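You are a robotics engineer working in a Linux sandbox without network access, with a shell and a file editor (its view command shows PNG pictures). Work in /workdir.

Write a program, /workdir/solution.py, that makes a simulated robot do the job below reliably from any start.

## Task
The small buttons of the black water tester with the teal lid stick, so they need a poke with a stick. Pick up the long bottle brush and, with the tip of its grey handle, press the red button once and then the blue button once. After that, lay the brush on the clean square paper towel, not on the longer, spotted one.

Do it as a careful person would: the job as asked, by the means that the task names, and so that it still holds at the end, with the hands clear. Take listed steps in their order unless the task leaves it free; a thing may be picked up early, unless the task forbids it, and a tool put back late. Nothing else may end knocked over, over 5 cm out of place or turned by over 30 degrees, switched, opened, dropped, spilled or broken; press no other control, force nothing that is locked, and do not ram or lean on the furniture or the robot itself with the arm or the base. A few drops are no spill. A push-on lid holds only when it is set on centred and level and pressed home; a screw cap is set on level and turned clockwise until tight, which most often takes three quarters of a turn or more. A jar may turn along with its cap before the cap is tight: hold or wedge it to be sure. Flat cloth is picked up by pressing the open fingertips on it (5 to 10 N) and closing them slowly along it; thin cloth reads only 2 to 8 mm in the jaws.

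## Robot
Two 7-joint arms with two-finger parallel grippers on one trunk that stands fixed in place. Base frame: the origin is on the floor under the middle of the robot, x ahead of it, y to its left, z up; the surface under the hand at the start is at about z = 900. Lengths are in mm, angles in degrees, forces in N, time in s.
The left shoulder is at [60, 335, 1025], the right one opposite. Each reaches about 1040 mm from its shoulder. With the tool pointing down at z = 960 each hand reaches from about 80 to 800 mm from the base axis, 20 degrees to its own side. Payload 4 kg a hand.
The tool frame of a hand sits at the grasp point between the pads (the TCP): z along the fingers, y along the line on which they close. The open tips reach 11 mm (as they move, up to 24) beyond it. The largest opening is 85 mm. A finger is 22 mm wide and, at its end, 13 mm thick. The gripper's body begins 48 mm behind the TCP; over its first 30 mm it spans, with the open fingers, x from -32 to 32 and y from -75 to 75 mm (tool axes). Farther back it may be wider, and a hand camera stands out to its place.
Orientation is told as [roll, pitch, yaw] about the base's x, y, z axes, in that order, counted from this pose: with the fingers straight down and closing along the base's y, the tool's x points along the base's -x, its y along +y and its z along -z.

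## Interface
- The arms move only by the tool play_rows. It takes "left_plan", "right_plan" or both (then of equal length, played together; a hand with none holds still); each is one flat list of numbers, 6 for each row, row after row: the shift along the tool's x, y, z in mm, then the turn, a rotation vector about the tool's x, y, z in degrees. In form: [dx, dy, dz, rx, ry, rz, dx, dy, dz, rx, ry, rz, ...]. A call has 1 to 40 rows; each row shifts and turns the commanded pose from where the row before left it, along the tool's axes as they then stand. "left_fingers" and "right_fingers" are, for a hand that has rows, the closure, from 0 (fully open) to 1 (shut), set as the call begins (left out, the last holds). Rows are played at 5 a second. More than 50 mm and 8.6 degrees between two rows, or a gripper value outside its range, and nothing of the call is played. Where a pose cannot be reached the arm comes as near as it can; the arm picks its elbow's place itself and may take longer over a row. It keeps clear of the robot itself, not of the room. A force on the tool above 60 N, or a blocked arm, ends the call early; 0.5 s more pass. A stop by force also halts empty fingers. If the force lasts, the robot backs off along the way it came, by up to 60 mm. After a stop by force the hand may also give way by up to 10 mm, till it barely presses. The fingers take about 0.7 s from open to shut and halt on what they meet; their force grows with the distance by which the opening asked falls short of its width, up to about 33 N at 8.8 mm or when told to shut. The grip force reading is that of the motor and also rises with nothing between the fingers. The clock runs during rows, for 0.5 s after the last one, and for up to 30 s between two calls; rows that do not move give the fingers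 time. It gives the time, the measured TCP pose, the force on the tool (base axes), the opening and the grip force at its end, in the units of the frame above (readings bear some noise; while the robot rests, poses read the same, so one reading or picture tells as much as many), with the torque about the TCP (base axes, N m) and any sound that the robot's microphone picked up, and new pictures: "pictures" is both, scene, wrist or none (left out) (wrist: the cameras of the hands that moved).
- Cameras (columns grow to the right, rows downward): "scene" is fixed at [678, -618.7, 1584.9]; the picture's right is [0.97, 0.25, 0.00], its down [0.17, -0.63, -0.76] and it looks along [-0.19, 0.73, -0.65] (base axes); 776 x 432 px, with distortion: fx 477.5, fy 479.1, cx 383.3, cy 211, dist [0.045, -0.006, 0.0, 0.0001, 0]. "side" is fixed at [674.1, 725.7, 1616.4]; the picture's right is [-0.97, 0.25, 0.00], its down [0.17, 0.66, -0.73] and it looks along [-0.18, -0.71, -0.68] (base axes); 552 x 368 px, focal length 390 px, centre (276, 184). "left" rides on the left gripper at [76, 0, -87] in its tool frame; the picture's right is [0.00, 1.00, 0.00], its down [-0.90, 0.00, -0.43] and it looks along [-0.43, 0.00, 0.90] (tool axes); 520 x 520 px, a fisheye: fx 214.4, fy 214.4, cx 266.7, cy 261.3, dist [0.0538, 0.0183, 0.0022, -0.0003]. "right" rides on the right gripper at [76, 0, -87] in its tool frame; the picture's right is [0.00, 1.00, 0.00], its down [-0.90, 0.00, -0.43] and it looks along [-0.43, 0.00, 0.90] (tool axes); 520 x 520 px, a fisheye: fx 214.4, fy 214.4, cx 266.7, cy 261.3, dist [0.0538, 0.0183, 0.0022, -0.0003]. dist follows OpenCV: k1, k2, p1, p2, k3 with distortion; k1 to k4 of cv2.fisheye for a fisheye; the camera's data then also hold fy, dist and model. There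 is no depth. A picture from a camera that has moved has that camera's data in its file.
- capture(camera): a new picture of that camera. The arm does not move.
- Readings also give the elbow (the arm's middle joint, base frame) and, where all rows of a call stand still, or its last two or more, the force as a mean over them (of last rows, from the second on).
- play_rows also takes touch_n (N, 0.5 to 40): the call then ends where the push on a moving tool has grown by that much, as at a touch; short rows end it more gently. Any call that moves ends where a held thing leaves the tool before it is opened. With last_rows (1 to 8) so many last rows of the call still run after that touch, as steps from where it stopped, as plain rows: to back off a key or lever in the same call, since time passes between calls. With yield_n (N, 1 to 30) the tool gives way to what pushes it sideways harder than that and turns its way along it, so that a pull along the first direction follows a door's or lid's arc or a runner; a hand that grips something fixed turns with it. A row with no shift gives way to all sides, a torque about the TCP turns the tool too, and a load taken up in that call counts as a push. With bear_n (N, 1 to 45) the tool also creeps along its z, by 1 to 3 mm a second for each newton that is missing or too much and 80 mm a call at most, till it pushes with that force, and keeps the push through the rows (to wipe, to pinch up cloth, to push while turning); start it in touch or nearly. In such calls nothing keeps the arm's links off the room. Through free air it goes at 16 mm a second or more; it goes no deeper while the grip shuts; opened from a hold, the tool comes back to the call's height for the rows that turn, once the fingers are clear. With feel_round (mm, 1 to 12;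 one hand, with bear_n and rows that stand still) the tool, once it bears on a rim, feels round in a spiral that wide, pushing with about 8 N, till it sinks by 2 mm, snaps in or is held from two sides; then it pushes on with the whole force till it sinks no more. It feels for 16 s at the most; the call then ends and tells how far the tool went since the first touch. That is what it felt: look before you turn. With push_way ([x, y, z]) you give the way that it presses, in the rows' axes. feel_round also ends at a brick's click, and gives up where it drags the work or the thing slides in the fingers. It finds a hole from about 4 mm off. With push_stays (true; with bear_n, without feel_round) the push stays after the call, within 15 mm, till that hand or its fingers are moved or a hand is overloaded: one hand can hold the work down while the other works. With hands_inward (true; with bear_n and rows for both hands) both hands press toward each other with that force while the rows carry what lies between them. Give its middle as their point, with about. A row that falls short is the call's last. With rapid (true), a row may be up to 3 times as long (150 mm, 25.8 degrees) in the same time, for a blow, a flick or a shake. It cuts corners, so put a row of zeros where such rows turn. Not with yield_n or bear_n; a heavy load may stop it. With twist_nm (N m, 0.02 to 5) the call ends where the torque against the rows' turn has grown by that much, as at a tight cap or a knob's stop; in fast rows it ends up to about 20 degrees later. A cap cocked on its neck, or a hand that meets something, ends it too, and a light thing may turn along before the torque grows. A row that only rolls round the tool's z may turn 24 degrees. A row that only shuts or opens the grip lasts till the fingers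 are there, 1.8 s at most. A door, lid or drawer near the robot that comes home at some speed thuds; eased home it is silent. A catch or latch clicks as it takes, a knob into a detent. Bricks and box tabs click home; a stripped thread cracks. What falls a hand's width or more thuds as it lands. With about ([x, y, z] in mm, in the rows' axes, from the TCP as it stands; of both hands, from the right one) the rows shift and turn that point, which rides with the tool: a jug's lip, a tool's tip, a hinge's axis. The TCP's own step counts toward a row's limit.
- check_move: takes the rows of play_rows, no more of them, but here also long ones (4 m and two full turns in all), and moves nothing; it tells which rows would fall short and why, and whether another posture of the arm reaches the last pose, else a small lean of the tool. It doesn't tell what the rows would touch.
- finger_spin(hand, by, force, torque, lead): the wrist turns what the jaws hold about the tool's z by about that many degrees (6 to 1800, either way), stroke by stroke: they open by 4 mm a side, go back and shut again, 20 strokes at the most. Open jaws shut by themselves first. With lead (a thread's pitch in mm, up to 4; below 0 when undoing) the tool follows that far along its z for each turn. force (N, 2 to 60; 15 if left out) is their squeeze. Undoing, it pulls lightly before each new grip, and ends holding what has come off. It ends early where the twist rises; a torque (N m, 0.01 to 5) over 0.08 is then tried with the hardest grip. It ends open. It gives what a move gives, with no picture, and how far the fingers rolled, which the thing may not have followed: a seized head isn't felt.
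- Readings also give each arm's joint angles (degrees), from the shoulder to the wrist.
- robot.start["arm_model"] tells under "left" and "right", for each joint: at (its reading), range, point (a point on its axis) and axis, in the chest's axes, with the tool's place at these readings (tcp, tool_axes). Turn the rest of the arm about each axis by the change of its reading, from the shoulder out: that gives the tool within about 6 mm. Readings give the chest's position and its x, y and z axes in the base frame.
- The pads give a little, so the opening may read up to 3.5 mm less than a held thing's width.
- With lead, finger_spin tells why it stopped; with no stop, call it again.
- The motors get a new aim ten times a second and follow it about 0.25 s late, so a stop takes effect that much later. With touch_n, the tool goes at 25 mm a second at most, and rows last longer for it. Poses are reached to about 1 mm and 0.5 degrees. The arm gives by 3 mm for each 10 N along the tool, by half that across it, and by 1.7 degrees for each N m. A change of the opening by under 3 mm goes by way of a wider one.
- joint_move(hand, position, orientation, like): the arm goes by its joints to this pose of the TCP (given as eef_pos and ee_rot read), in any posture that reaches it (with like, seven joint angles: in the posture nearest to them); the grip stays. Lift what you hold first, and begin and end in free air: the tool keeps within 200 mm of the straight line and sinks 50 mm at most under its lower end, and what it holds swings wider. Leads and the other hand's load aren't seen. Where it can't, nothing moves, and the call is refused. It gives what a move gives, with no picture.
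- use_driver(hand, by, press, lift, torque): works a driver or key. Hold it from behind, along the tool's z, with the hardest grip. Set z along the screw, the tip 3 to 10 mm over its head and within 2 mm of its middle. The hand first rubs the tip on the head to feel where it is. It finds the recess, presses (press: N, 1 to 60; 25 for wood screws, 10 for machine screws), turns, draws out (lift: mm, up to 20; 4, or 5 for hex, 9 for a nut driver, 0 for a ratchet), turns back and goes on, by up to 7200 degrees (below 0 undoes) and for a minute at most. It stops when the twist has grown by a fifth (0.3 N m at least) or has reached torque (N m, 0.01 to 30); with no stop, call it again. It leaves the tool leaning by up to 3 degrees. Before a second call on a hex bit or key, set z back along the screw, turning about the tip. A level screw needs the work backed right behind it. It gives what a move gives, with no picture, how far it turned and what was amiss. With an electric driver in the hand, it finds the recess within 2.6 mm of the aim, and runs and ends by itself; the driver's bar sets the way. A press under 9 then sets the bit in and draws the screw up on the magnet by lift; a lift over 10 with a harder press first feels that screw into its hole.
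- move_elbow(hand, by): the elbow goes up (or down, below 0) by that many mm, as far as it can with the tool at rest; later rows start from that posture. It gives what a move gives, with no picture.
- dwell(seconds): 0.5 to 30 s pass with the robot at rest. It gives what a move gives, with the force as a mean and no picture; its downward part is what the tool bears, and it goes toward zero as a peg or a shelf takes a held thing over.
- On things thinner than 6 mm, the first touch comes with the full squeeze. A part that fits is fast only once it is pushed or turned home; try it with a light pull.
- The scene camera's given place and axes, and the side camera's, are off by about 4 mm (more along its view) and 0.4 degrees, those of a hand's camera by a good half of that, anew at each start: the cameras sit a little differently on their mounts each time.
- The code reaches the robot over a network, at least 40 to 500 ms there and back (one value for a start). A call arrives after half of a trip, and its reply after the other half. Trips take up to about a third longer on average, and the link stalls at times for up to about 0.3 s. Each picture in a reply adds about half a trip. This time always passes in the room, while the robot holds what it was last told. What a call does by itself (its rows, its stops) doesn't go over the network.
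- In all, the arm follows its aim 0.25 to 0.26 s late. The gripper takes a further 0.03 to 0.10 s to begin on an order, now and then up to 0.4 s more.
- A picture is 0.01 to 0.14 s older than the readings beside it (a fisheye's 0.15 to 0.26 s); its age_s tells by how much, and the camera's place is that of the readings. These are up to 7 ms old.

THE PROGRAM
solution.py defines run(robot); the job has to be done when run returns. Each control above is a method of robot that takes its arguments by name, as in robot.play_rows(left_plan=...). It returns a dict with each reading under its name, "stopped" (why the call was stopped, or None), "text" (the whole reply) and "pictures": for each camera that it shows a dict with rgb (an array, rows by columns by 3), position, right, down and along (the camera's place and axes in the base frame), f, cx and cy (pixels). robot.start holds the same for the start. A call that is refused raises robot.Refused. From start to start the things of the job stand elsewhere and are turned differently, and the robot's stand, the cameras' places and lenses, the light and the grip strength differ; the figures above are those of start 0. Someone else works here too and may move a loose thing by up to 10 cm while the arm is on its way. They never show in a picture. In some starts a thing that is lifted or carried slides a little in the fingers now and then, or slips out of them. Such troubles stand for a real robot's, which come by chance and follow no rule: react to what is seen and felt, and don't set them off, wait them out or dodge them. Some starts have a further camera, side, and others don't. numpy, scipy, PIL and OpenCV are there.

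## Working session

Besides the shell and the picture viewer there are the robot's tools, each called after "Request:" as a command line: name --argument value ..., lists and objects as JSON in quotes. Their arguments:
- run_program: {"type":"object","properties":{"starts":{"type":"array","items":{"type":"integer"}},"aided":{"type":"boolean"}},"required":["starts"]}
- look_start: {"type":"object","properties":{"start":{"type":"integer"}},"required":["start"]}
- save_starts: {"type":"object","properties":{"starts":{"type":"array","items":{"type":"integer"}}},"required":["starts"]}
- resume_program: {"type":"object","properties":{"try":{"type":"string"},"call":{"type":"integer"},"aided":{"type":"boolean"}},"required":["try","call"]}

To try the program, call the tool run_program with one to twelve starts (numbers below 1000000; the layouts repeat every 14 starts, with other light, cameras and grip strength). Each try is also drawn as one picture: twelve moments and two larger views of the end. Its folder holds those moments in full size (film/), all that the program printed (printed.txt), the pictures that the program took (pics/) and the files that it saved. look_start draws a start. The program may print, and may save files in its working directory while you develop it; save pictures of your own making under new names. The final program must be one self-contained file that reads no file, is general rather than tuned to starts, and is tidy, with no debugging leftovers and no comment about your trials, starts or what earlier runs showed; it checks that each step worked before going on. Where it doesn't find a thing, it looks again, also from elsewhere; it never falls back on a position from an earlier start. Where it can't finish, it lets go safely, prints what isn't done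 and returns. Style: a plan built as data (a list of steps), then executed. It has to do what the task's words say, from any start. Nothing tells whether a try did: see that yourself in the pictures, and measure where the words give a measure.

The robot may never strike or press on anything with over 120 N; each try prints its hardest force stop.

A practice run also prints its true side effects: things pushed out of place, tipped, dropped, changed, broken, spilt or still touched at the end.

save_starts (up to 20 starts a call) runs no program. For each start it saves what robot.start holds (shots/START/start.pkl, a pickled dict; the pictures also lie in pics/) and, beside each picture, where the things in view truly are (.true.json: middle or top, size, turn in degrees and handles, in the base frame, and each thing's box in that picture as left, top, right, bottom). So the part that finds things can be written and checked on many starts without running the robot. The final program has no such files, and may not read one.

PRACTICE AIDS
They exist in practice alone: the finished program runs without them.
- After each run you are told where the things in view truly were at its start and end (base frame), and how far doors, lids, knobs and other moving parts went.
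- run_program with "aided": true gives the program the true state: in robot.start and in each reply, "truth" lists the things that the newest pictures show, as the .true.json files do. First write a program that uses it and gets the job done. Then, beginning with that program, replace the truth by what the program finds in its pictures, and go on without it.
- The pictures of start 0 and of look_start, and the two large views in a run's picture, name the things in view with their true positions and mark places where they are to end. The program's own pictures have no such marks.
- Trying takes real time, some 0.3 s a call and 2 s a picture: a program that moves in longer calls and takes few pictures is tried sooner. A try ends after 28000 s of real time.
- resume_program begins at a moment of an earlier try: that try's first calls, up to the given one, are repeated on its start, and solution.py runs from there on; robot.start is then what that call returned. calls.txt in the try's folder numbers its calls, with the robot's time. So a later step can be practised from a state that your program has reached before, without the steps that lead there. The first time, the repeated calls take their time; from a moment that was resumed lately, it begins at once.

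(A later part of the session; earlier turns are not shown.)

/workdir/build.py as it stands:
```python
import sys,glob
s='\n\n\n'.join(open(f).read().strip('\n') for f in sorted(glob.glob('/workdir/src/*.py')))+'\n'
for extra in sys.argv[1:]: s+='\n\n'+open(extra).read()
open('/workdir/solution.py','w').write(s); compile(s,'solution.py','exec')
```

View /workdir/z.png

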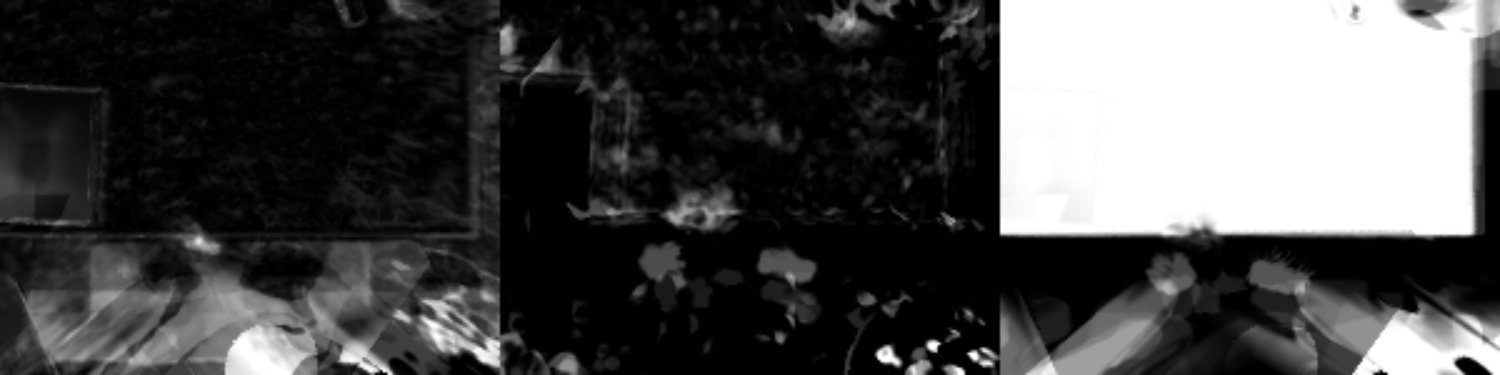

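```bash
cd /workdir && python build.py && wc -l solution.py && cat solution.py | sed -n 1,420p
```

```text
965 solution.py
"""Press the water tester's red and blue buttons with the bottle brush, then lay it on the clean towel.

The left hand holds the brush by its handle, with the hand camera on the bristles' side. The
right hand serves as a movable camera, and fetches the brush where the left cannot reach it.
Lengths are in mm, angles in degrees, forces in N; places are in the base frame.
"""
from collections.abc import Callable
from contextlib import suppress
from dataclasses import dataclass, replace
from functools import cached_property
from itertools import product

import cv2
import numpy as np
from scipy import ndimage
from scipy.spatial.transform import Rotation

UP = np.array([0.0, 0.0, 1.0])
COUNTER_Z = 900.0
WORK_AREA = ((240.0, 1000.0), (-480.0, 720.0))

# The brush, measured along its axis from the tip of the handle.
HANDLE_PROFILE = ((0, 3, 8, 15, 35, 55, 82, 110), (0, 6.5, 9.7, 11.2, 12, 12, 10.6, 7.5))
HANDLE_FLATNESS = 0.91
HANDLE_LENGTH = 110.0
WIRE_END = 200.0
BRUSH_LENGTH = 330.0
BRISTLE_RADIUS = 30.0
GRIP_AT = 68.0
REST_TIP_HEIGHT = 8.7
REST_SLOPE = 4.8

# The tester and the towel.
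BUTTON_HEIGHT = 69.0
BUTTON_MIDDLE = 2.5
RED_TO_BLUE = 43.0
RED_TO_GREEN = 50.0
RED_TO_LID = (76.0, 83.0, 42.0)
RED_TO_DISPLAY = 78.0
TOWEL_SIDE = 220.0

# The robot. The light strip on an open finger ends at STRIP_END of the tool frame; a handle
# that is gripped on the counter lies GRIP_DEPTH beyond the TCP.
SHOULDER = (60.0, 335.0, 1025.0)
SHOULDER_TO_WRIST = 711.0
WRIST_TO_TCP = 309.5
ARM_RADIUS = 85.0
FULL_OPENING = 85.0
STRIP_END = (11.0, 47.4, -26.5)
GRIP_DEPTH = 13.2

# The motions. A stroke is aimed well past the button, since the arm gives.
RELEASE_OPENING = 47.0
HOVER = 130.0
STROKE = 28.0
RELEASE_STROKE = 42.0
CARRY_Z = 1005.0
CLEAR_Z = 1110.0
LOWEST_ELBOW_Z = 1050.0
ATTEMPTS = 12


class Setback(Exception):
    """A step did not work; it may do so after a fresh look and a fresh grip."""


def unit(vector):
    return vector / np.linalg.norm(vector, axis=-1, keepdims=True)


def wrap(angle):
    return (angle + 180.0) % 360.0 - 180.0


def direction(heading, slope=0.0):
    """Unit vector(s) with this compass heading that rise by slope."""
    heading, slope = np.broadcast_arrays(np.radians(heading), np.radians(slope))
    return np.stack([np.cos(heading) * np.cos(slope), np.sin(heading) * np.cos(slope), np.sin(slope)], -1)


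def heading_of(vector):
    return float(np.degrees(np.arctan2(vector[1], vector[0])))


def ramp(value, zero, one):
    return np.clip((value - zero) / (one - zero), 0.0, 1.0)


def steps(reach, step):
    return np.arange(-reach, reach + step / 2, step)


def plane(area, z, step):
    """Grid of points at height z; rows run along x, columns along y."""
    x, y = np.meshgrid(np.arange(*area[0], step), np.arange(*area[1], step), indexing="ij")
    return np.stack([x, y, np.full_like(x, z)], -1)


def around(point, reach):
    return (point[0] - reach, point[0] + reach), (point[1] - reach, point[1] + reach)


def peak(score, places):
    """The place with the highest score, and that score."""
    cell = np.unravel_index(np.argmax(score), score.shape)
    return places[cell], float(score[cell])


@dataclass
class Spot:
    """A level frame of reference: the top of the red button, or the middle of the towel."""
    origin: np.ndarray
    heading: float
    score: float = 0.0

    def at(self, offset):
        """The place(s) that lie so far ahead, to the left and up."""
        return self.origin + np.asarray(offset) @ np.array([direction(self.heading), direction(self.heading + 90), UP])


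# ---------------------------------------------------------------- pictures

def blur(image, sigma):
    return cv2.GaussianBlur(image, (0, 0), sigma)


def gradient_spread(image, sigma):
    """Strength of the local gradients along their weakest and their strongest direction."""
    dx, dy = (cv2.Sobel(image, cv2.CV_32F, *order) / 8 for order in ((1, 0), (0, 1)))
    xx, xy, yy = (blur(part, sigma) for part in (dx * dx, dx * dy, dy * dy))
    mean, swing = (xx + yy) / 2, np.hypot((xx - yy) / 2, xy)
    return np.sqrt(np.maximum(mean - swing, 0.0)), np.sqrt(mean + swing)


class View:
    """One picture with its camera; the fingers' opening and points along the arms tell what is hidden."""

    CAMERA_IN_TOOL = np.array([76.0, 0.0, -87.0])
    CAMERA_AXES_IN_TOOL = np.array([[0.0, 1.0, 0.0], [-0.903, 0.0, -0.429], [-0.429, 0.0, 0.903]])

    def __init__(self, picture, opening=None, mount_offset=(0.0, 0.0, 0.0), arm_points=()):
        self.rgb = np.ascontiguousarray(picture["rgb"], np.uint8)
        self.axes = np.array([picture[name] for name in ("right", "down", "along")], float)
        self.tool_axes = self.axes.T @ self.CAMERA_AXES_IN_TOOL
        self.position = picture["position"] + self.tool_axes @ mount_offset
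        self.focal = np.array([picture["f"], picture.get("fy", picture["f"])], float)
        self.centre = np.array([picture["cx"], picture["cy"]], float)
        self.fisheye = picture.get("model") == "fisheye"
        self.dist = np.array(picture.get("dist", np.zeros(5)), float)
        self.opening, self.arm_points = opening, arm_points

    def _bend(self, radius):
        """Lens model: distance from the picture's centre for an angle (fisheye) or its tangent."""
        k, square = self.dist, radius * radius
        terms = k[:4] if self.fisheye else (k[0], k[1], k[4])
        return radius * np.polyval([*terms[::-1], 1.0], square)

    def project(self, points):
        local = (np.asarray(points) - self.position) @ self.axes.T
        off_axis = np.hypot(local[..., 0], local[..., 1]) + 1e-9
        angle = np.arctan2(off_axis, local[..., 2])
        radius = self._bend(np.minimum(angle, 1.6) if self.fisheye else np.tan(np.minimum(angle, 1.1)))
        return self.centre + self.focal * local[..., :2] * (radius / off_axis)[..., None]

    def _rays(self, pixels):
        """Unit rays through these pixels, in the camera's axes."""
        offset = (np.asarray(pixels, float) - self.centre) / self.focal
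        radius = np.linalg.norm(offset, axis=-1, keepdims=True) + 1e-9
        table = np.linspace(0.0, 1.7, 400)
        angle = np.interp(radius, self._bend(table), table if self.fisheye else np.arctan(table))
        return np.concatenate([offset / radius * np.sin(angle), np.cos(angle)], -1)

    def pixel_size(self, point):
        return float(np.linalg.norm(point - self.position) / self.focal[0])

    def sample(self, image, points):
        """Values of an image of this view at a two-dimensional array of points; 0 outside it."""
        pixels = self.project(points).astype(np.float32)
        return cv2.remap(image, pixels[..., 0], pixels[..., 1], cv2.INTER_LINEAR)

    @cached_property
    def clear(self):
        """1 where the picture shows the room rather than the lens rim or the robot."""
        clear = np.ones(self.rgb.shape[:2], np.float32)
        for point in self.arm_points:
            cv2.circle(clear, self.project(point).astype(int).tolist(), int(ARM_RADIUS / self.pixel_size(point)), 0, -1)
        if self.opening is not None:
            rows, columns = np.indices(clear.shape)
            rays = self._rays(np.stack([columns, rows], -1)) @ self.CAMERA_AXES_IN_TOOL
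            reach = rays / np.maximum(-rays[..., :1], 1e-3)
            near, far = (self.CAMERA_IN_TOOL + reach * (self.CAMERA_IN_TOOL[0] - x) for x in (12.0, -12.0))
            beside = (np.abs(far[..., 1]) > self.opening / 2 - 2.0) & (np.abs(near[..., 1]) < 80.0)
            fingers = beside & (near[..., 2] < 22.0 - 1.2 * (np.abs(near[..., 1]) - self.opening / 2 - 18.0).clip(0))
            lens = np.hypot(columns - self.centre[0], rows - self.centre[1]) < 0.49 * len(clear)
            clear *= lens & ~fingers & (near[..., 2] > -46.0)
        return clear

    @cached_property
    def tones(self):
        """Log brightness, blueness and greenness; their differences do not depend on the light."""
        red, green, blue = cv2.split(np.log(self.rgb.astype(np.float32) + 8.0))
        return cv2.merge([(red + green + blue) / 3, blue - red, green - (red + blue) / 2])

    @cached_property
    def speckle(self):
        """Log strength of the texture that runs all ways; straight edges and shading have none."""
        return np.log(gradient_spread(self.tones[..., 0], 1.3)[0] + 0.001)

    @cached_property
    def contrast(self):
        """Brightness, blueness, greenness and speckle of each pixel against the counter near it."""
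        cues = np.dstack([blur(self.tones, 1.0), self.speckle])
        points = plane(((380.0, 850.0), (-250.0, 500.0)), COUNTER_Z, 10.0)
        seen = self.sample(cues, points)[self.sample(self.clear, points) > 0.99]
        usual = np.median(seen if len(seen) else cues.reshape(-1, 4), axis=0)
        weight = (np.abs(cues - usual) < (0.35, 0.1, 0.05, 0.8)).all(-1) * self.clear
        total, share = (cv2.blur(cv2.blur(part, (45, 45)), (45, 45))
                        for part in ((cues - usual) * weight[..., None], weight))
        return cues - usual - total / (share[..., None] + 0.01)

    @cached_property
    def grey(self):
        """0 to 1: neither coloured, black nor white."""
        bright, blue, green, _ = cv2.split(self.contrast)
        return (ramp(bright, -1.0, -0.7) * ramp(bright, 0.5, 0.3)
                * ramp(np.abs(blue - 0.08), 0.3, 0.15) * ramp(np.abs(green), 0.1, 0.05)).astype(np.float32)

    @cached_property
    def handle_like(self):
        """0 to 1: smooth, about as bright as the counter and a little bluer."""
        bright, blue, green, speckle = cv2.split(self.contrast)
        grey = (ramp(bright, -0.9, -0.65) * ramp(bright, 0.36, 0.24)
                * ramp(blue, 0.3, 0.22) * ramp(np.abs(green), 0.09, 0.06))
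        bluer, smoother = ramp(blue, 0.005, 0.04), ramp(speckle, -0.15, -0.7)
        return (self.clear * grey * (bluer + smoother + 2 * bluer * smoother) / 4).astype(np.float32)

    @cached_property
    def bare(self):
        """0 to 1: looks like the counter, a soft shadow on it or white paper."""
        bright, blue, green, _ = cv2.split(blur(self.contrast, 1.0))
        colourless = ramp(np.abs(blue), 0.1, 0.05) + ramp(bright, 0.15, 0.3) * ramp(np.abs(blue), 0.22, 0.15)
        return (self.clear * ramp(bright, -0.6, -0.35) * np.minimum(colourless, 1.0)
                * ramp(np.abs(green), 0.06, 0.035)).astype(np.float32)

    @cached_property
    def paper(self):
        """0 to 1: white, even in a shadow, and smooth."""
        bright, blue, green, speckle = cv2.split(self.contrast)
        white = ramp(bright, -0.1, 0.08) * ramp(np.abs(blue), 0.25, 0.18) * ramp(np.abs(green), 0.08, 0.05)
        return (self.clear * white * ramp(speckle, -0.3, -0.9)).astype(np.float32)


def mount_offset(view):
    """How far a hand camera sits from its nominal place, told by the light strips on the open fingers."""
    strip = blur(np.pad(np.ones((48, 20), np.float32), ((0, 12), (10, 10))), 2.0)
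    ends = []
    for side in (-1, 1):
        y, z = np.meshgrid(side * STRIP_END[1] + steps(14.0, 0.25), STRIP_END[2] + np.arange(22.0, -13.0, -0.25))
        from_camera = np.dstack([np.full_like(y, STRIP_END[0]), y, z]) - view.CAMERA_IN_TOOL
        image = view.sample(view.tones, view.position + from_camera @ view.tool_axes.T)[..., 0]
        end, match = peak(cv2.matchTemplate(image, strip, cv2.TM_CCOEFF_NORMED), from_camera[48:, 20:])
        if match < 0.8:
            return np.zeros(3)
        ends.append(end)
    scale = 2 * STRIP_END[1] / (ends[1][1] - ends[0][1])
    return (STRIP_END[0], 0.0, STRIP_END[2]) - scale * np.mean(ends, 0) - view.CAMERA_IN_TOOL


# ---------------------------------------------------------------- finding the brush

@dataclass
class Brush:
    """The handle's tip, the unit axis from there to the bristles, and how well a picture fitted."""
    tip: np.ndarray
    axis: np.ndarray
    score: float = 0.0

    def at(self, length):
        return self.tip + length * self.axis

    @property
    def heading(self):
        return heading_of(self.axis)

    @property
    def middle(self):
        return self.at(BRUSH_LENGTH / 2)


def lying(point, length, heading):
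    """A brush at rest on the counter with the part at this length over the point."""
    axis = direction(heading, REST_SLOPE)
    tip = point - length * axis
    return Brush(np.array([tip[0], tip[1], COUNTER_Z + REST_TIP_HEIGHT]), axis)


def outline_pieces(flatness):
    """Short pieces of the handle's outline as (length, offset) points, just inside and outside."""
    inner, outer = [], []
    for side in (-1, 1):
        for start in np.arange(12.0, 100.0, 16.0):
            length = np.linspace(start + 1, start + 15, 6)
            radius = flatness * np.interp(length, *HANDLE_PROFILE)
            inner.append(np.c_[length, side * (radius - 1.8)])
            outer.append(np.c_[length, side * (radius + 1.8)])
        angle = np.radians(np.linspace(8, 65, 6))
        rim = np.c_[-np.cos(angle), side * flatness * np.sin(angle)]
        inner.append((10.0, 0.0) + 8.0 * rim)
        outer.append((10.0, 0.0) + 12.0 * rim)
        offset = side * flatness * np.linspace(3.5, 6.5, 6)
        inner.append(np.c_[np.full(6, HANDLE_LENGTH - 3), offset])
        outer.append(np.c_[np.full(6, HANDLE_LENGTH + 3), offset])
    return np.array([inner, outer])


def lattice(lengths, offsets):
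    return np.stack(np.meshgrid(lengths, offsets, indexing="ij"), -1)


TOP_OUTLINE, SIDE_OUTLINE = outline_pieces(1.0), outline_pieces(HANDLE_FLATNESS)
WIRE = lattice(np.linspace(HANDLE_LENGTH + 6, WIRE_END - 4, 32), (-6.0, -1.3, 0.0, 1.3, 6.0))
CORE = lattice(np.linspace(18, 100, 12), (-5.0, 0.0, 5.0))
FLANKS = lattice(np.linspace(18, 100, 12), (-21.0, -16.0, 16.0, 21.0))
BESIDE_FINGERS = lattice(np.r_[np.linspace(4, 49, 12), np.linspace(88, 106, 8)], (-3.0, 0.0, 3.0))

# How much each piece of the outline counts: six along the side, then the tip, then the wire's end.
LYING_WEIGHTS = np.tile([1.0, 1.0, 1.0, 1.0, 1.0, 1.0, 1.5, 4.5], 2) / 24
HELD_WEIGHTS = np.tile([1.0, 1.0, 0.5, 0.0, 0.5, 1.0, 2.0, 2.0], 2) / 16
TONE_WEIGHTS = np.array([1.0, 2.0, 2.0], np.float32)


class Guesses:
    """Many guesses at the brush's pose, rated together against one view."""

    def __init__(self, view, tips, axes):
        self.view, self.tips, self.axes = view, tips, axes
        self.across = unit(np.cross(axes, tips - view.position))

    def read(self, image, marks):
        """Image values at (length, offset) marks, offsets being taken across the line of sight."""
        flat = marks.reshape(-1, 2)
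        points = self.tips[:, None] + flat[:, :1] * self.axes[:, None] + flat[:, 1:] * self.across[:, None]
        return self.view.sample(image, points).reshape(len(points), *marks.shape[:-1], -1)

    def edges(self, outline):
        """0 to 1 for each piece of the outline."""
        inner, outer = np.moveaxis(self.read(self.view.tones, outline).mean(3), 1, 0)
        seen = self.read(self.view.clear, outline[1, :, 3])[..., 0]
        return seen * np.tanh(np.linalg.norm((inner - outer) * TONE_WEIGHTS, axis=-1) / 0.2)

    def wire(self):
        """0 to 1: a thin line that differs from both its sides."""
        profile = self.read(self.view.tones, WIRE).reshape(len(self.tips), 4, -1, 5, 3).mean(2) * TONE_WEIGHTS
        left, right = (np.linalg.norm(profile[:, :, 1:4] - profile[:, :, [side]], axis=-1) for side in (0, 4))
        seen = self.read(self.view.clear, WIRE[4::8, 2])[..., 0]
        return (seen * np.tanh(np.minimum(left, right).mean(-1) / 0.15)).mean(1)

    def body(self):
        """Up to 1: handle-like inside the outline and not beside it."""
        core, flanks = (self.read(self.view.handle_like, marks).mean((1, 2, 3)) for marks in (CORE, FLANKS))
        return core - flanks

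    def best(self, scores, tolerance=1e-6):
        """The mean of the guesses that score within about tolerance of the top."""
        weights = np.exp((scores - scores.max()) / tolerance)
        return Brush(np.average(self.tips, 0, weights), unit(weights @ self.axes), float(scores.max()))


def fit_lying(view, brush):
    """The best fitting pose on the counter near a guess; of two that fit alike, the nearer one."""
    for grid in ((steps(40.0, 4.0), steps(15.0, 3.0), steps(8.0, 2.0)),
                 (steps(3.0, 1.0), steps(2.0, 1.0), steps(1.5, 0.5))):
        along, aside, turned = (part.ravel() for part in np.meshgrid(*grid))
        axes = direction(brush.heading + turned, REST_SLOPE)
        grips = (brush.at(GRIP_AT) + along[:, None] * direction(brush.heading)
                 + aside[:, None] * direction(brush.heading + 90))
        guesses = Guesses(view, grips - GRIP_AT * axes, axes)
        outline = guesses.edges(TOP_OUTLINE) @ LYING_WEIGHTS
        brush = guesses.best(0.6 * outline + 0.2 * guesses.body() + 0.2 * guesses.wire() - np.abs(along) / 500)
    return brush


def fit_held(view, brush, closing_axis):
    """The best fitting pose near a guess, for a brush that can only slide and turn between the pads."""
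    for *grid, tolerance in ((steps(24.0, 3.0), steps(10.5, 1.5), steps(18.0, 2.0), 1e-6),
                             (steps(5.0, 0.5), steps(2.5, 0.5), steps(2.0, 0.5), 0.02)):
        along, aside, turned = (part.reshape(-1, 1) for part in np.meshgrid(*grid))
        across = np.cross(closing_axis, brush.axis)
        axes = np.cos(np.radians(turned)) * brush.axis + np.sin(np.radians(turned)) * across
        guesses = Guesses(view, brush.at(GRIP_AT) + along * brush.axis + aside * across - GRIP_AT * axes, axes)
        grey = guesses.read(view.grey, BESIDE_FINGERS).mean((1, 2, 3))
        shape = 0.75 * guesses.edges(SIDE_OUTLINE) @ HELD_WEIGHTS + 0.25 * guesses.wire()
        brush = guesses.best(grey * shape, tolerance)
    return brush


def bristle_map(view, area):
    """0 to 1 on a 2 mm grid: colourless, and coarser than the counter in all directions."""
    points = plane(area, COUNTER_Z + BRISTLE_RADIUS, 2.0)
    seen = view.sample(view.clear, points) > 0.99
    weakest, strongest = gradient_spread(blur(view.sample(view.tones, points)[..., 0], 1.1), 3.0)
    coarse = np.log(weakest + 0.0005)
    filled = np.where(seen, coarse, np.median(coarse[seen]) if seen.any() else 0.0)
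    usual = cv2.resize(ndimage.percentile_filter(filled[::6, ::6], 40, 15), coarse.shape[::-1])
    bright, blue, green, _ = cv2.split(np.abs(blur(view.sample(view.contrast, points), 2.5)))
    colourless = ramp(bright, 0.55, 0.4) * ramp(blue, 0.1, 0.06) * ramp(green, 0.05, 0.03)
    return seen * colourless * ramp(coarse - usual, 0.2, 0.7) * ramp(weakest / (strongest + 1e-6), 0.3, 0.5)


def merged_maps(views, area):
    """How handle-like, bristle-like and bare the area looks from above, on a 4 mm grid."""
    low, high = (plane(area, COUNTER_Z + height, 4.0) for height in (13.0, BRISTLE_RADIUS))
    totals = sum(np.dstack([view.sample(view.handle_like, low), bristle_map(view, area)[::2, ::2],
                            view.sample(view.bare, low)]) for view in views)
    counts = sum(np.dstack([view.sample(view.clear, points) for points in (low, high, low)]) for view in views)
    return (totals / np.maximum(counts, 1.0)).astype(np.float32)


def band_mean(image, first, last, inner, outer):
    """For a handle's tip at each cell of a 4 mm grid: the mean between two lengths and two offsets."""
```

```bash
cd /workdir && sed -n 420,1000p solution.py
```

```text
    """For a handle's tip at each cell of a 4 mm grid: the mean between two lengths and two offsets."""
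    offset = np.abs(steps(40.0, 4.0))[None]
    across = (offset >= inner) & (offset <= outer)
    bands = cv2.blur(cv2.filter2D(image, -1, across / across.sum()), (1, (last - first) // 4))
    return np.roll(bands, -((first + last) // 8), axis=0)


def turned_maps(maps, area, headings):
    """For each heading: places on a 4 mm grid whose rows run that way, and the maps' values there."""
    corner, size = np.min(area, 1), np.ptp(area, 1)
    grid = plane(around((0.0, 0.0), np.linalg.norm(size) / 2), 0.0, 4.0)
    for heading in headings:
        places = Spot(np.append(corner + size / 2, COUNTER_Z), heading).at(grid)
        cells = ((places[..., :2] - corner) / 4.0).astype(np.float32)
        yield heading, places, cv2.remap(maps, cells[..., 1], cells[..., 0], cv2.INTER_LINEAR)


def spot_brush(views, area=WORK_AREA):
    """The pose with most of a handle, on bare ground, and of bristles in line with it."""
    found = []
    for heading, tips, maps in turned_maps(merged_maps(views, area), area, np.arange(-180.0, 180.0, 5.0)):
        handle, bristles, bare = cv2.split(maps)
        bar = (band_mean(handle, 10, 100, 0, 6) - 1.5 * band_mean(handle, 10, 100, 18, 30)).clip(0)
        tuft = (band_mean(bristles, 205, 315, 0, 22) - band_mean(bristles, 120, 190, 0, 22) / 2).clip(0)
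        tip, score = peak((bar + 0.3 * tuft + 3 * bar * tuft) * band_mean(bare, 0, 180, 18, 38) ** 2, tips)
        found.append(replace(lying(tip, 0.0, heading), score=score))
    return max(found, key=lambda brush: brush.score)


# ---------------------------------------------------------------- finding the tester and the towel

def colour_shares(view, points):
    """How red, blue, green and teal these points look, each from 0 to 1."""
    _, blue, green, _ = cv2.split(view.sample(view.contrast, points))
    return view.sample(view.clear, points) * np.array([ramp(blue, -0.1, -0.3) * ramp(green, -0.06, -0.16),
                                                       ramp(blue, 0.35, 0.55) * ramp(green, 0.14, 0.08),
                                                       ramp(green, 0.08, 0.22) * ramp(blue, 0.55, 0.4),
                                                       ramp(green, 0.06, 0.13) * ramp(blue, 0.35, 0.5)])


def button_sized_blobs(share, points):
    """Middles of the patches of one colour on a 1 mm grid."""
    mask = cv2.morphologyEx(np.uint8(share > 0.5), cv2.MORPH_CLOSE, np.ones((5, 5), np.uint8))
    mask = cv2.morphologyEx(mask, cv2.MORPH_OPEN, np.ones((11, 11), np.uint8))
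    hulls = [cv2.moments(cv2.convexHull(outline))
             for outline in cv2.findContours(mask, cv2.RETR_EXTERNAL, cv2.CHAIN_APPROX_SIMPLE)[0]]
    return [points[round(hull["m01"] / hull["m00"]), round(hull["m10"] / hull["m00"])]
            for hull in hulls if 250.0 < hull["m00"] < 1600.0]


def button_rows(view, area):
    """Places where a blue, a red and a green button stand in a row, spaced as on the tester."""
    points = plane(area, COUNTER_Z + BUTTON_HEIGHT - BUTTON_MIDDLE, 1.0)
    for blobs in product(*(button_sized_blobs(share, points) for share in colour_shares(view, points)[:3])):
        heading = heading_of(blobs[1] - blobs[2]) - 90
        reds = np.array(blobs) - np.outer((0.0, RED_TO_BLUE, -RED_TO_GREEN), direction(heading + 90))
        if np.linalg.norm(reds - reds.mean(0), axis=1).max() < 4.0:
            yield Spot(reds.mean(0) + BUTTON_MIDDLE * UP, heading, view.pixel_size(reds[0]) ** -2)


def find_tester(views, area=WORK_AREA):
    """The row of buttons with a teal lid behind it, as the mean over the views; None if unseen."""
    lid = plane(around(RED_TO_LID, 24.0), RED_TO_LID[2], 4.0)
    rows = [row for view in views for row in button_rows(view, area)
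            if any(colour_shares(other, row.at(lid))[3].mean() > 0.25 for other in views)]
    if not rows:
        return None
    best = max(rows, key=lambda row: row.score)
    rows = [row for row in rows if np.linalg.norm(row.origin - best.origin) < 30.0]
    weights = [row.score for row in rows]
    return Spot(np.average([row.origin for row in rows], 0, weights),
                heading_of(np.average([direction(row.heading) for row in rows], 0, weights)))


def display_text(view, tester):
    """Where the tester's display is lit, on a 1 mm grid."""
    aside, height = np.meshgrid(np.arange(-66.0, 22.0), np.arange(2.0, 30.0))
    display = tester.at(np.dstack([np.full_like(aside, RED_TO_DISPLAY), aside, height]))
    bright, blue, _, _ = cv2.split(view.sample(view.contrast, display))
    return (bright > -0.2) & (blue > 0.2)


def find_towel(views, area=WORK_AREA):
    """The square of unspotted paper that ends on all four sides; None if unseen."""
    points = plane(area, COUNTER_Z, 4.0)
    seen = sum(view.sample(view.clear, points) for view in views)
    paper = sum(view.sample(view.paper, points) for view in views) / np.maximum(seen, 1.0)
    side, found = round(TOWEL_SIDE / 4), []
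    for heading, places, share in turned_maps(paper, area, steps(45.0, 3.0)):
        margins = [np.roll(cv2.blur(share, size), way * (side // 2 + 5), axis)
                   for axis, size in enumerate(((side, 7), (7, side))) for way in (-1, 1)]
        middle, score = peak(cv2.blur(share, (side, side)) - np.max(margins, 0), places)
        found.append(Spot(middle, heading, score))
    towel = max(found, key=lambda spot: spot.score)
    return towel if towel.score > 0.6 else None


# ---------------------------------------------------------------- the arms

STILL = [0.0] * 6


@dataclass
class Pose:
    """The TCP's place, the heading of the camera's side, and how far the fingers rise toward it."""
    position: np.ndarray
    heading: float
    pitch: float

    @property
    def axes(self):
        turn = Rotation.from_euler("ZY", [self.heading, -self.pitch], degrees=True)
        return turn.as_matrix() @ np.diag([1.0, -1.0, -1.0])

    def backed(self, distance):
        return replace(self, position=self.position - distance * self.axes[:, 2])

    def raised(self, height):
        return replace(self, position=self.position + height * UP)


class Arm:
    """One arm. Its heading is counted on past 180, so that it tells how the wrist is wound."""

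    LEVEL_TOOL = np.diag([-1.0, 1.0, -1.0])

    def __init__(self, call, side, start):
        self.call, self.side, self.held = call, side, None
        self.outward = 1.0 if side == "left" else -1.0
        self.shoulder = np.multiply(SHOULDER, (1.0, self.outward, 1.0))
        self.read(start, -180.0 * self.outward)
        self.mount_offset = mount_offset(View(start["pictures"][side]))

    def read(self, reply, expected_heading):
        self.opening, self.elbow = reply[self.side + "_gripper_width"], reply[self.side + "_elbow"]
        turn = Rotation.from_euler("xyz", reply[self.side + "_ee_rot"], degrees=True)
        self.axes = turn.as_matrix() @ self.LEVEL_TOOL
        self.pose = Pose(np.array(reply[self.side + "_eef_pos"], float),
                         expected_heading + wrap(heading_of(self.axes[:, 1]) + 90 - expected_heading),
                         float(np.degrees(np.arctan2(self.axes[2, 0], -self.axes[2, 2]))))

    @property
    def points(self):
        """Points along the arm, from the shoulder to the TCP."""
        joints = [self.shoulder, self.elbow, self.pose.backed(WRIST_TO_TCP).position, self.pose.position]
        return np.linspace(joints[:-1], joints[1:], 10).reshape(-1, 3)

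    def look(self):
        return View(self.call("capture", camera=self.side)["pictures"][self.side], self.opening, self.mount_offset)

    def rows_through(self, goals, pace, turn=7.5):
        """Rows of at most pace mm and turn degrees that lead from here through the goals."""
        position, axes, start, rows = self.pose.position, self.axes, self.pose, []
        for goal in goals:
            shift = goal.position - start.position
            swing, tilt = goal.heading - start.heading, goal.pitch - start.pitch
            count = int(max(np.linalg.norm(shift) / pace, np.hypot(swing, tilt) / turn)) + 1
            for part in np.arange(1, count + 1) / count:
                pose = Pose(start.position + part * shift, start.heading + part * swing, start.pitch + part * tilt)
                rotation = Rotation.from_matrix(axes.T @ pose.axes).as_rotvec(degrees=True)
                rows.append([*(pose.position - position) @ axes, *rotation])
                position, axes = pose.position, pose.axes
            start = goal
        return rows

    def play(self, rows, opening=None, **options):
        """Play rows, 20 a call; False if they were stopped."""
        if opening is not None:
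            options[self.side + "_fingers"] = 1.0 - opening / FULL_OPENING
        for first in range(0, len(rows), 20):
            plan = np.ravel(rows[first:first + 20]).tolist()
            if self.call("play_rows", **{self.side + "_plan": plan}, **options)["stopped"]:
                return False
        return True

    def move(self, *goals, pace=40.0, opening=None):
        """Go through the goals in free air and come to rest, with the elbow well above the counter."""
        played = self.play(self.rows_through(goals, pace) + [STILL], opening)
        if not played or np.linalg.norm(self.pose.position - goals[-1].position) > 12.0:
            raise Setback(f"the {self.side} arm did not get to its goal")
        if self.elbow[2] < LOWEST_ELBOW_Z:
            self.call("move_elbow", hand=self.side, by=LOWEST_ELBOW_Z + 80.0 - self.elbow[2])

    def feel(self, goal, pace, force):
        """Go toward the goal till the tool touches something; gives the distance that is left."""
        self.play(self.rows_through([goal], pace), touch_n=force)
        return np.linalg.norm(self.pose.position - goal.position)

    def jab(self, rise):
        """Go straight up, or down, in a single row."""
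        self.play([[*rise * self.axes[2], 0.0, 0.0, 0.0], STILL, STILL])

    def park(self):
        self.move(Pose(np.array([330.0, 20.0 + 500.0 * self.outward, 1200.0]), -45.0 * self.outward, 45.0))

    def set_opening(self, opening):
        self.play([STILL] * 5, opening)

    def unwind_to(self, pose):
        """Go to a pose by the joints, into the posture with the elbow up and the wrist unwound."""
        orientation = Rotation.from_matrix(pose.axes @ self.LEVEL_TOOL).as_euler("xyz", degrees=True)
        reply = self.call("joint_move", hand=self.side, position=pose.position.tolist(),
                          orientation=orientation.tolist(), like=[19, -7, 0, 96, 0, 71, -9])
        self.read(reply, pose.heading)
        self.move(pose, opening=FULL_OPENING)

    def withdraw(self):
        """Open an empty hand and take it up and toward the shoulder."""
        if self.opening < RELEASE_OPENING - 5.0:
            self.set_opening(RELEASE_OPENING)
        height = max(CLEAR_Z - self.pose.position[2], 0.0)
        way = UP + 0.5 * unit((self.shoulder - self.pose.position) * (1.0, 1.0, 0.0))
        self.play(self.rows_through([self.pose.raised(height / 4),
                                     replace(self.pose, position=self.pose.position + height * way)], 30.0))

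    def reaches(self, grip):
        """Whether a grip and the way to it are in reach, with some room to lift."""
        wrists = [grip.backed(WRIST_TO_TCP).raised(70.0), grip.backed(WRIST_TO_TCP + HOVER)]
        if max(np.linalg.norm(wrist.position - self.shoulder) for wrist in wrists) > SHOULDER_TO_WRIST:
            return False
        plan = np.ravel(self.rows_through([grip.backed(HOVER + 15.0), grip], 100.0, 25.0)).tolist()
        return "every row is in reach" in self.call("check_move", **{self.side + "_plan": plan})["text"]

    def grip_for(self, brush, tilts):
        """A pose with one of these tilts for gripping the lying brush that this arm reaches, or None."""
        for extra_turn, tilt in product((0.0, 360.0, -360.0), tilts):
            grip = grip_pose(brush, brush.heading, tilt)
            neutral = heading_of(grip.backed(WRIST_TO_TCP).position - self.shoulder) + 10.0 * self.outward
            grip.heading = neutral + wrap(grip.heading - neutral) + extra_turn
            if abs(grip.heading - neutral) < 210.0 and self.reaches(grip):
                return grip
        return None

    @property
    def grips_handle(self):
        return 13.0 < self.opening < 30.0

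    @property
    def brush(self):
        """Where the held brush is now."""
        return Brush(self.pose.position + self.axes @ self.held.tip, self.axes @ self.held.axis)

    def hold(self, brush):
        """Note how the brush sits in the hand; the pads keep it in the plane between them."""
        in_plane = self.axes * (1.0, 0.0, 1.0)
        self.held = Brush((brush.tip - self.pose.position) @ in_plane, unit(brush.axis @ in_plane))

    def posing(self, length, point, heading, slope):
        """The pose that puts the held brush's part at this length on the point."""
        lean = np.degrees(np.arctan2(-self.held.axis[2], self.held.axis[0]))
        pose = Pose(point, heading, slope - lean)
        return replace(pose, position=point - pose.axes @ self.held.at(length))


def grip_pose(brush, near_heading, tilt):
    """The pose that takes a lying brush's handle between the fingertips, leaning toward the bristles."""
    pose = Pose(brush.at(GRIP_AT), near_heading + wrap(brush.heading - near_heading), -tilt)
    return pose.backed(GRIP_DEPTH / np.cos(np.radians(tilt)))


def carry_pose(place, heading, pitch):
    """The pose that carries the brush's middle over a place, clear of what stands on the counter."""
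    position = place - (BRUSH_LENGTH / 2 - GRIP_AT) * direction(heading)
    return Pose(np.array([position[0], position[1], CARRY_Z]), heading, pitch)


# ---------------------------------------------------------------- the job

# Pairs of poses (left, right) from which the hand cameras search the counter, tried in turn.
LOOKOUTS = [[Pose(np.array(position), heading, pitch) for position, heading, pitch in pair] for pair in (
    (((370.0, 200.0, 1170.0), 0.0, 30.0), ((370.0, -200.0, 1170.0), 15.0, 30.0)),
    (((450.0, 430.0, 1190.0), -25.0, 30.0), ((440.0, 0.0, 1170.0), 10.0, 25.0)),
    (((440.0, 60.0, 1170.0), -10.0, 35.0), ((400.0, -380.0, 1190.0), 30.0, 25.0)),
)]

# Leaning toward the bristles, the hand stays above the tester when the brush is upright.
WORKING_TILTS = (16.0, 24.0, 8.0, 30.0)
FETCHING_TILTS = (16.0, 0.0, 30.0, -15.0, -30.0)

# Places and headings in the tester's frame. The brush is stood up pointing past the tester, so
# that it would not fall on the buttons.
BUTTONS = {"red": (0.0, 0.0, 0.0), "blue": (0.0, RED_TO_BLUE, 0.0)}
OPEN_COUNTER = (-265.0, 15.0, -BUTTON_HEIGHT)
HANDOVER = (-320.0, 0.0, -BUTTON_HEIGHT)
TIP_STANDS = (-255.0, 160.0, -30.0)
TIP_PASSES = (-110.0, 60.0, 35.0)
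CAMERA_WATCHES = (-100.0, -145.0, 85.0)
STAND_HEADING = -55.0
PRESS_HEADING = -42.0
WATCH_HEADING = 48.0


class Job:
    """What is known of the room, and the actions that the plan's steps are made of."""

    def __init__(self, robot):
        self.robot = robot
        self.left, self.right = self.arms = [Arm(self.call, side, robot.start) for side in ("left", "right")]
        self.brush = self.tester = self.towel = None
        self.clicks, self.done = 0, set()

    def call(self, control, **arguments):
        """Use one of the robot's controls, take in its readings, and see that a held brush is still there."""
        reply = getattr(self.robot, control)(**arguments)
        self.clicks += (reply.get("heard") or "").count("click")
        if "left_eef_pos" in reply:
            for arm in self.arms:
                arm.read(reply, arm.pose.heading)
        for arm in self.arms:
            if arm.held is not None and not arm.grips_handle:
                arm.held = None
                raise Setback("the brush slipped out of the fingers")
        return reply

    def look(self):
        """A view from each camera: left hand, right hand, then the fixed ones."""
        fixed = [name for name in self.robot.start["pictures"] if name not in ("left", "right")]
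        points = np.vstack([arm.points for arm in self.arms])
        return ([arm.look() for arm in self.arms]
                + [View(self.call("capture", camera=name)["pictures"][name], arm_points=points) for name in fixed])

    def views_from_lookouts(self):
        """The pictures taken so far, after each further pair of lookouts."""
        views = []
        for poses in LOOKOUTS:
            inward = [arm.outward * (arm.pose.position - pose.position)[1] for arm, pose in zip(self.arms, poses)]
            for index in np.argsort(inward):
                self.arms[index].unwind_to(poses[index])
            views += self.look()
            yield views

    def survey(self):
        """Find the tester, the clean towel and the brush."""
        for views in self.views_from_lookouts():
            tester, towel, self.brush = find_tester(views), find_towel(views), spot_brush(views)
            self.tester, self.towel = tester or self.tester, towel or self.towel
            if tester and towel and self.brush.score > 1.15:
                return
        seen = {"tester": self.tester, "clean towel": self.towel, "brush": self.brush.score > 0.5}
        if not all(seen.values()):
            raise Setback("cannot find the " + " and the ".join(name for name in seen if not seen[name]))

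    def take_brush(self):
        """Pick the brush up with the left hand, and bring it over the open counter."""
        self.right.park()
        grip = self.left.grip_for(self.brush, WORKING_TILTS)
        if grip is None:
            self.fetch_brush()
            self.survey()
            self.right.park()
            grip = self.left.grip_for(self.brush, WORKING_TILTS)
        if grip is None:
            raise Setback("the left hand cannot reach the brush")
        self.pick_up(self.left, grip)
        self.left.move(carry_pose(self.tester.at(OPEN_COUNTER), grip.heading, grip.pitch), self.ready(), pace=30.0)

    def fetch_brush(self):
        """With any grip that reaches it, lay the brush crosswise between the robot and the tester."""
        place = self.tester.at(HANDOVER) * (1.0, 0.0, 1.0)
        for index in np.argsort([np.linalg.norm(self.brush.middle - arm.shoulder) for arm in self.arms]):
            arm, other = self.arms[index], self.arms[1 - index]
            other.park()
            arm.unwind_to(LOOKOUTS[0][index])
            grip = arm.grip_for(self.brush, FETCHING_TILTS)
            if grip is not None:
                self.pick_up(arm, grip)
                heading = -70.0 * arm.outward
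                arm.move(carry_pose(place, grip.heading, grip.pitch), carry_pose(place, heading, grip.pitch), pace=30.0)
                self.set_down(arm, place, heading)
                return
        raise Setback("the brush is out of reach")

    def track_brush(self, arm, tolerance):
        """See with a hand's camera that the brush still lies where it did, and refine its pose."""
        seen = fit_lying(arm.look(), self.brush)
        shift = seen.at(GRIP_AT) - self.brush.at(GRIP_AT)
        moved = np.abs([shift @ direction(self.brush.heading + turn) for turn in (0.0, 90.0)])
        if seen.score < 0.5 or np.any(moved > tolerance):
            raise Setback("the brush is not where it was seen")
        self.brush = seen

    def pick_up(self, arm, grip):
        """Close in on the handle, looking again at each stage; grip it and lift it."""
        arm.move(grip.backed(HOVER))
        self.track_brush(arm, (35.0, 16.0))
        grip = grip_pose(self.brush, grip.heading, -grip.pitch)
        arm.move(grip.backed(55.0), pace=20.0, opening=63.0)
        self.track_brush(arm, (16.0, 7.0))
        grip = grip_pose(self.brush, grip.heading, -grip.pitch)
        if arm.feel(grip, 15.0, 6.0) > 6.0:
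            raise Setback("something is in the way of the fingers")
        self.track_brush(arm, (24.0, 7.0))
        arm.set_opening(0.0)
        if not arm.grips_handle:
            raise Setback("the fingers missed the handle")
        arm.hold(self.brush)
        arm.move(arm.pose.raised(30.0), pace=12.0)

    def set_down(self, arm, place, heading):
        """Lower the brush, with its middle over a place, till it touches; let go and withdraw."""
        rest = arm.posing(0.0, lying(place, BRUSH_LENGTH / 2, heading).tip, heading, REST_SLOPE)
        arm.move(rest.raised(35.0), pace=25.0)
        arm.feel(rest.raised(-5.0), 2.5, 3.0)
        arm.held = None
        arm.withdraw()

    def ready(self):
        """The left hand's pose over the open counter, with the bristles turned away from the tester."""
        return carry_pose(self.tester.at(OPEN_COUNTER), self.tester.heading + STAND_HEADING, 0.0)

    def pointing(self, offset, heading=PRESS_HEADING):
        """The left hand's pose with the brush upright and its tip at this place of the tester."""
        pose = self.left.posing(0.0, self.tester.at(offset), self.tester.heading + heading, 90.0)
        if not 35.0 < pose.pitch < 93.0:
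            raise Setback("the brush has turned too far in the fingers")
        return pose

    def face_tester(self):
        """Turn the brush upright over the open counter, locate the buttons from close by and go toward them."""
        self.left.move(self.pointing(TIP_STANDS, STAND_HEADING))
        for height in (0.0, 30.0):
            watching = Pose(self.tester.at(CAMERA_WATCHES), self.tester.heading + WATCH_HEADING, 73.0)
            self.right.move(watching.raised(height))
            seen = find_tester([self.right.look()], around(self.tester.origin, 200.0))
            if seen:
                self.tester = seen
                self.left.move(self.pointing(TIP_PASSES))
                return
        raise Setback("the buttons are not where they were seen")

    def aim(self, button, height):
        """Bring the tip to this height over a button; gives the right hand's view of it there."""
        place = np.add(BUTTONS[button], height * UP)
        for slack in (2.0, 2.5, 3.0, 4.0, 6.0):
            self.left.move(self.pointing(place), pace=25.0)
            view = self.right.look()
            seen = fit_held(view, self.left.brush, self.left.axes[:, 1])
            if seen.score < 0.6:
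                raise Setback("the handle is not seen over the button")
            self.left.hold(seen)
            miss = self.left.brush.tip - self.tester.at(place)
            if np.linalg.norm(miss * (1.0, 1.0, 2.0)) < slack + height / 5:
                return view
        raise Setback("the tip does not stay over the button")

    def press(self, button):
        """One brisk stroke from close by, repeated only if nothing clicked and the display stayed the same."""
        clicks = self.clicks
        try:
            text = display_text(self.aim(button, 30.0), self.tester)
            for _ in range(3):
                self.aim(button, 2.0)
                if self.clicks == clicks:
                    self.left.jab(-STROKE)
                self.left.jab(RELEASE_STROKE)
                if np.count_nonzero(display_text(self.right.look(), self.tester) ^ text) > 60:
                    self.done.add(button)
                    return
                if self.clicks > clicks:
                    print(f"The {button} button clicked, but the display did not change.")
                    return
            raise Setback(f"the {button} button does not respond")
        finally:
            if self.clicks > clicks:
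                self.done.add(button)

    def lay_on_towel(self):
        """Lay the brush along the towel's diagonal, as it is longer than the towel's side."""
        if self.left.brush.axis[2] > 0.7:
            self.left.move(self.pointing(TIP_PASSES), self.pointing(TIP_STANDS, STAND_HEADING))
        for _ in range(3):
            self.left.move(carry_pose(self.towel.origin, self.towel.heading - 45.0, 0.0))
            self.right.move(Pose(self.towel.origin + (-140.0, -290.0, 200.0), 60.0, 55.0))
            towel = find_towel([self.right.look()], around(self.towel.origin, 320.0))
            if towel is None:
                raise Setback("the clean towel is not where it was seen")
            moved, self.towel = np.linalg.norm(towel.origin - self.towel.origin), towel
            if moved < 20.0:
                break
        self.set_down(self.left, self.towel.origin, self.towel.heading - 45.0)

    def check_towel(self):
        """With the hands clear, see that the brush lies on the towel."""
        area = around(self.towel.origin, 300.0)
        for views in self.views_from_lookouts():
            brush, towel = spot_brush(views, area), find_towel(views, area) or self.towel
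            if brush.score > 0.4 and np.linalg.norm((brush.middle - towel.origin)[:2]) < 45.0:
                self.done.add("towel")
                return
        raise Setback("the brush is not on the towel")

    def let_go(self):
        """Put the brush, if it is still held, on the open counter, and withdraw both hands."""
        with suppress(Setback, self.robot.Refused):
            if self.left.held is not None:
                self.right.park()
                self.left.move(self.left.pose.raised(20.0), self.ready())
        for arm in self.arms:
            with suppress(Setback, self.robot.Refused):
                if arm.held is not None:
                    self.set_down(arm, arm.brush.middle, arm.pose.heading)
            with suppress(Setback, self.robot.Refused):
                if arm.held is None:
                    arm.withdraw()


# ---------------------------------------------------------------- the plan

@dataclass
class Step:
    """An action, and the goal for whose sake it is done; once that is reached, the step is skipped."""
    goal: str
    action: Callable
    arguments: tuple = ()


GOALS = {"red": "press the red button",
         "blue": "press the blue button",
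         "towel": "lay the brush on the clean towel"}

PLAN = [
    Step("towel", Job.survey),
    Step("towel", Job.take_brush),
    Step("blue", Job.face_tester),
    Step("red", Job.press, ("red",)),
    Step("blue", Job.press, ("blue",)),
    Step("towel", Job.lay_on_towel),
    Step("towel", Job.check_towel),
]


def run(robot):
    job = Job(robot)
    for _ in range(ATTEMPTS):
        try:
            for step in PLAN:
                if step.goal not in job.done:
                    step.action(job, *step.arguments)
            print("Done: both buttons are pressed and the brush lies on the clean towel.")
            if job.clicks > len(BUTTONS):
                print("There were more clicks than buttons: one may have been pressed twice.")
            return
        except (Setback, robot.Refused) as setback:
            print(f"Setback: {setback}.")
            job.let_go()
    print("Not done: " + "; ".join(text for goal, text in GOALS.items() if goal not in job.done) + ".")
```

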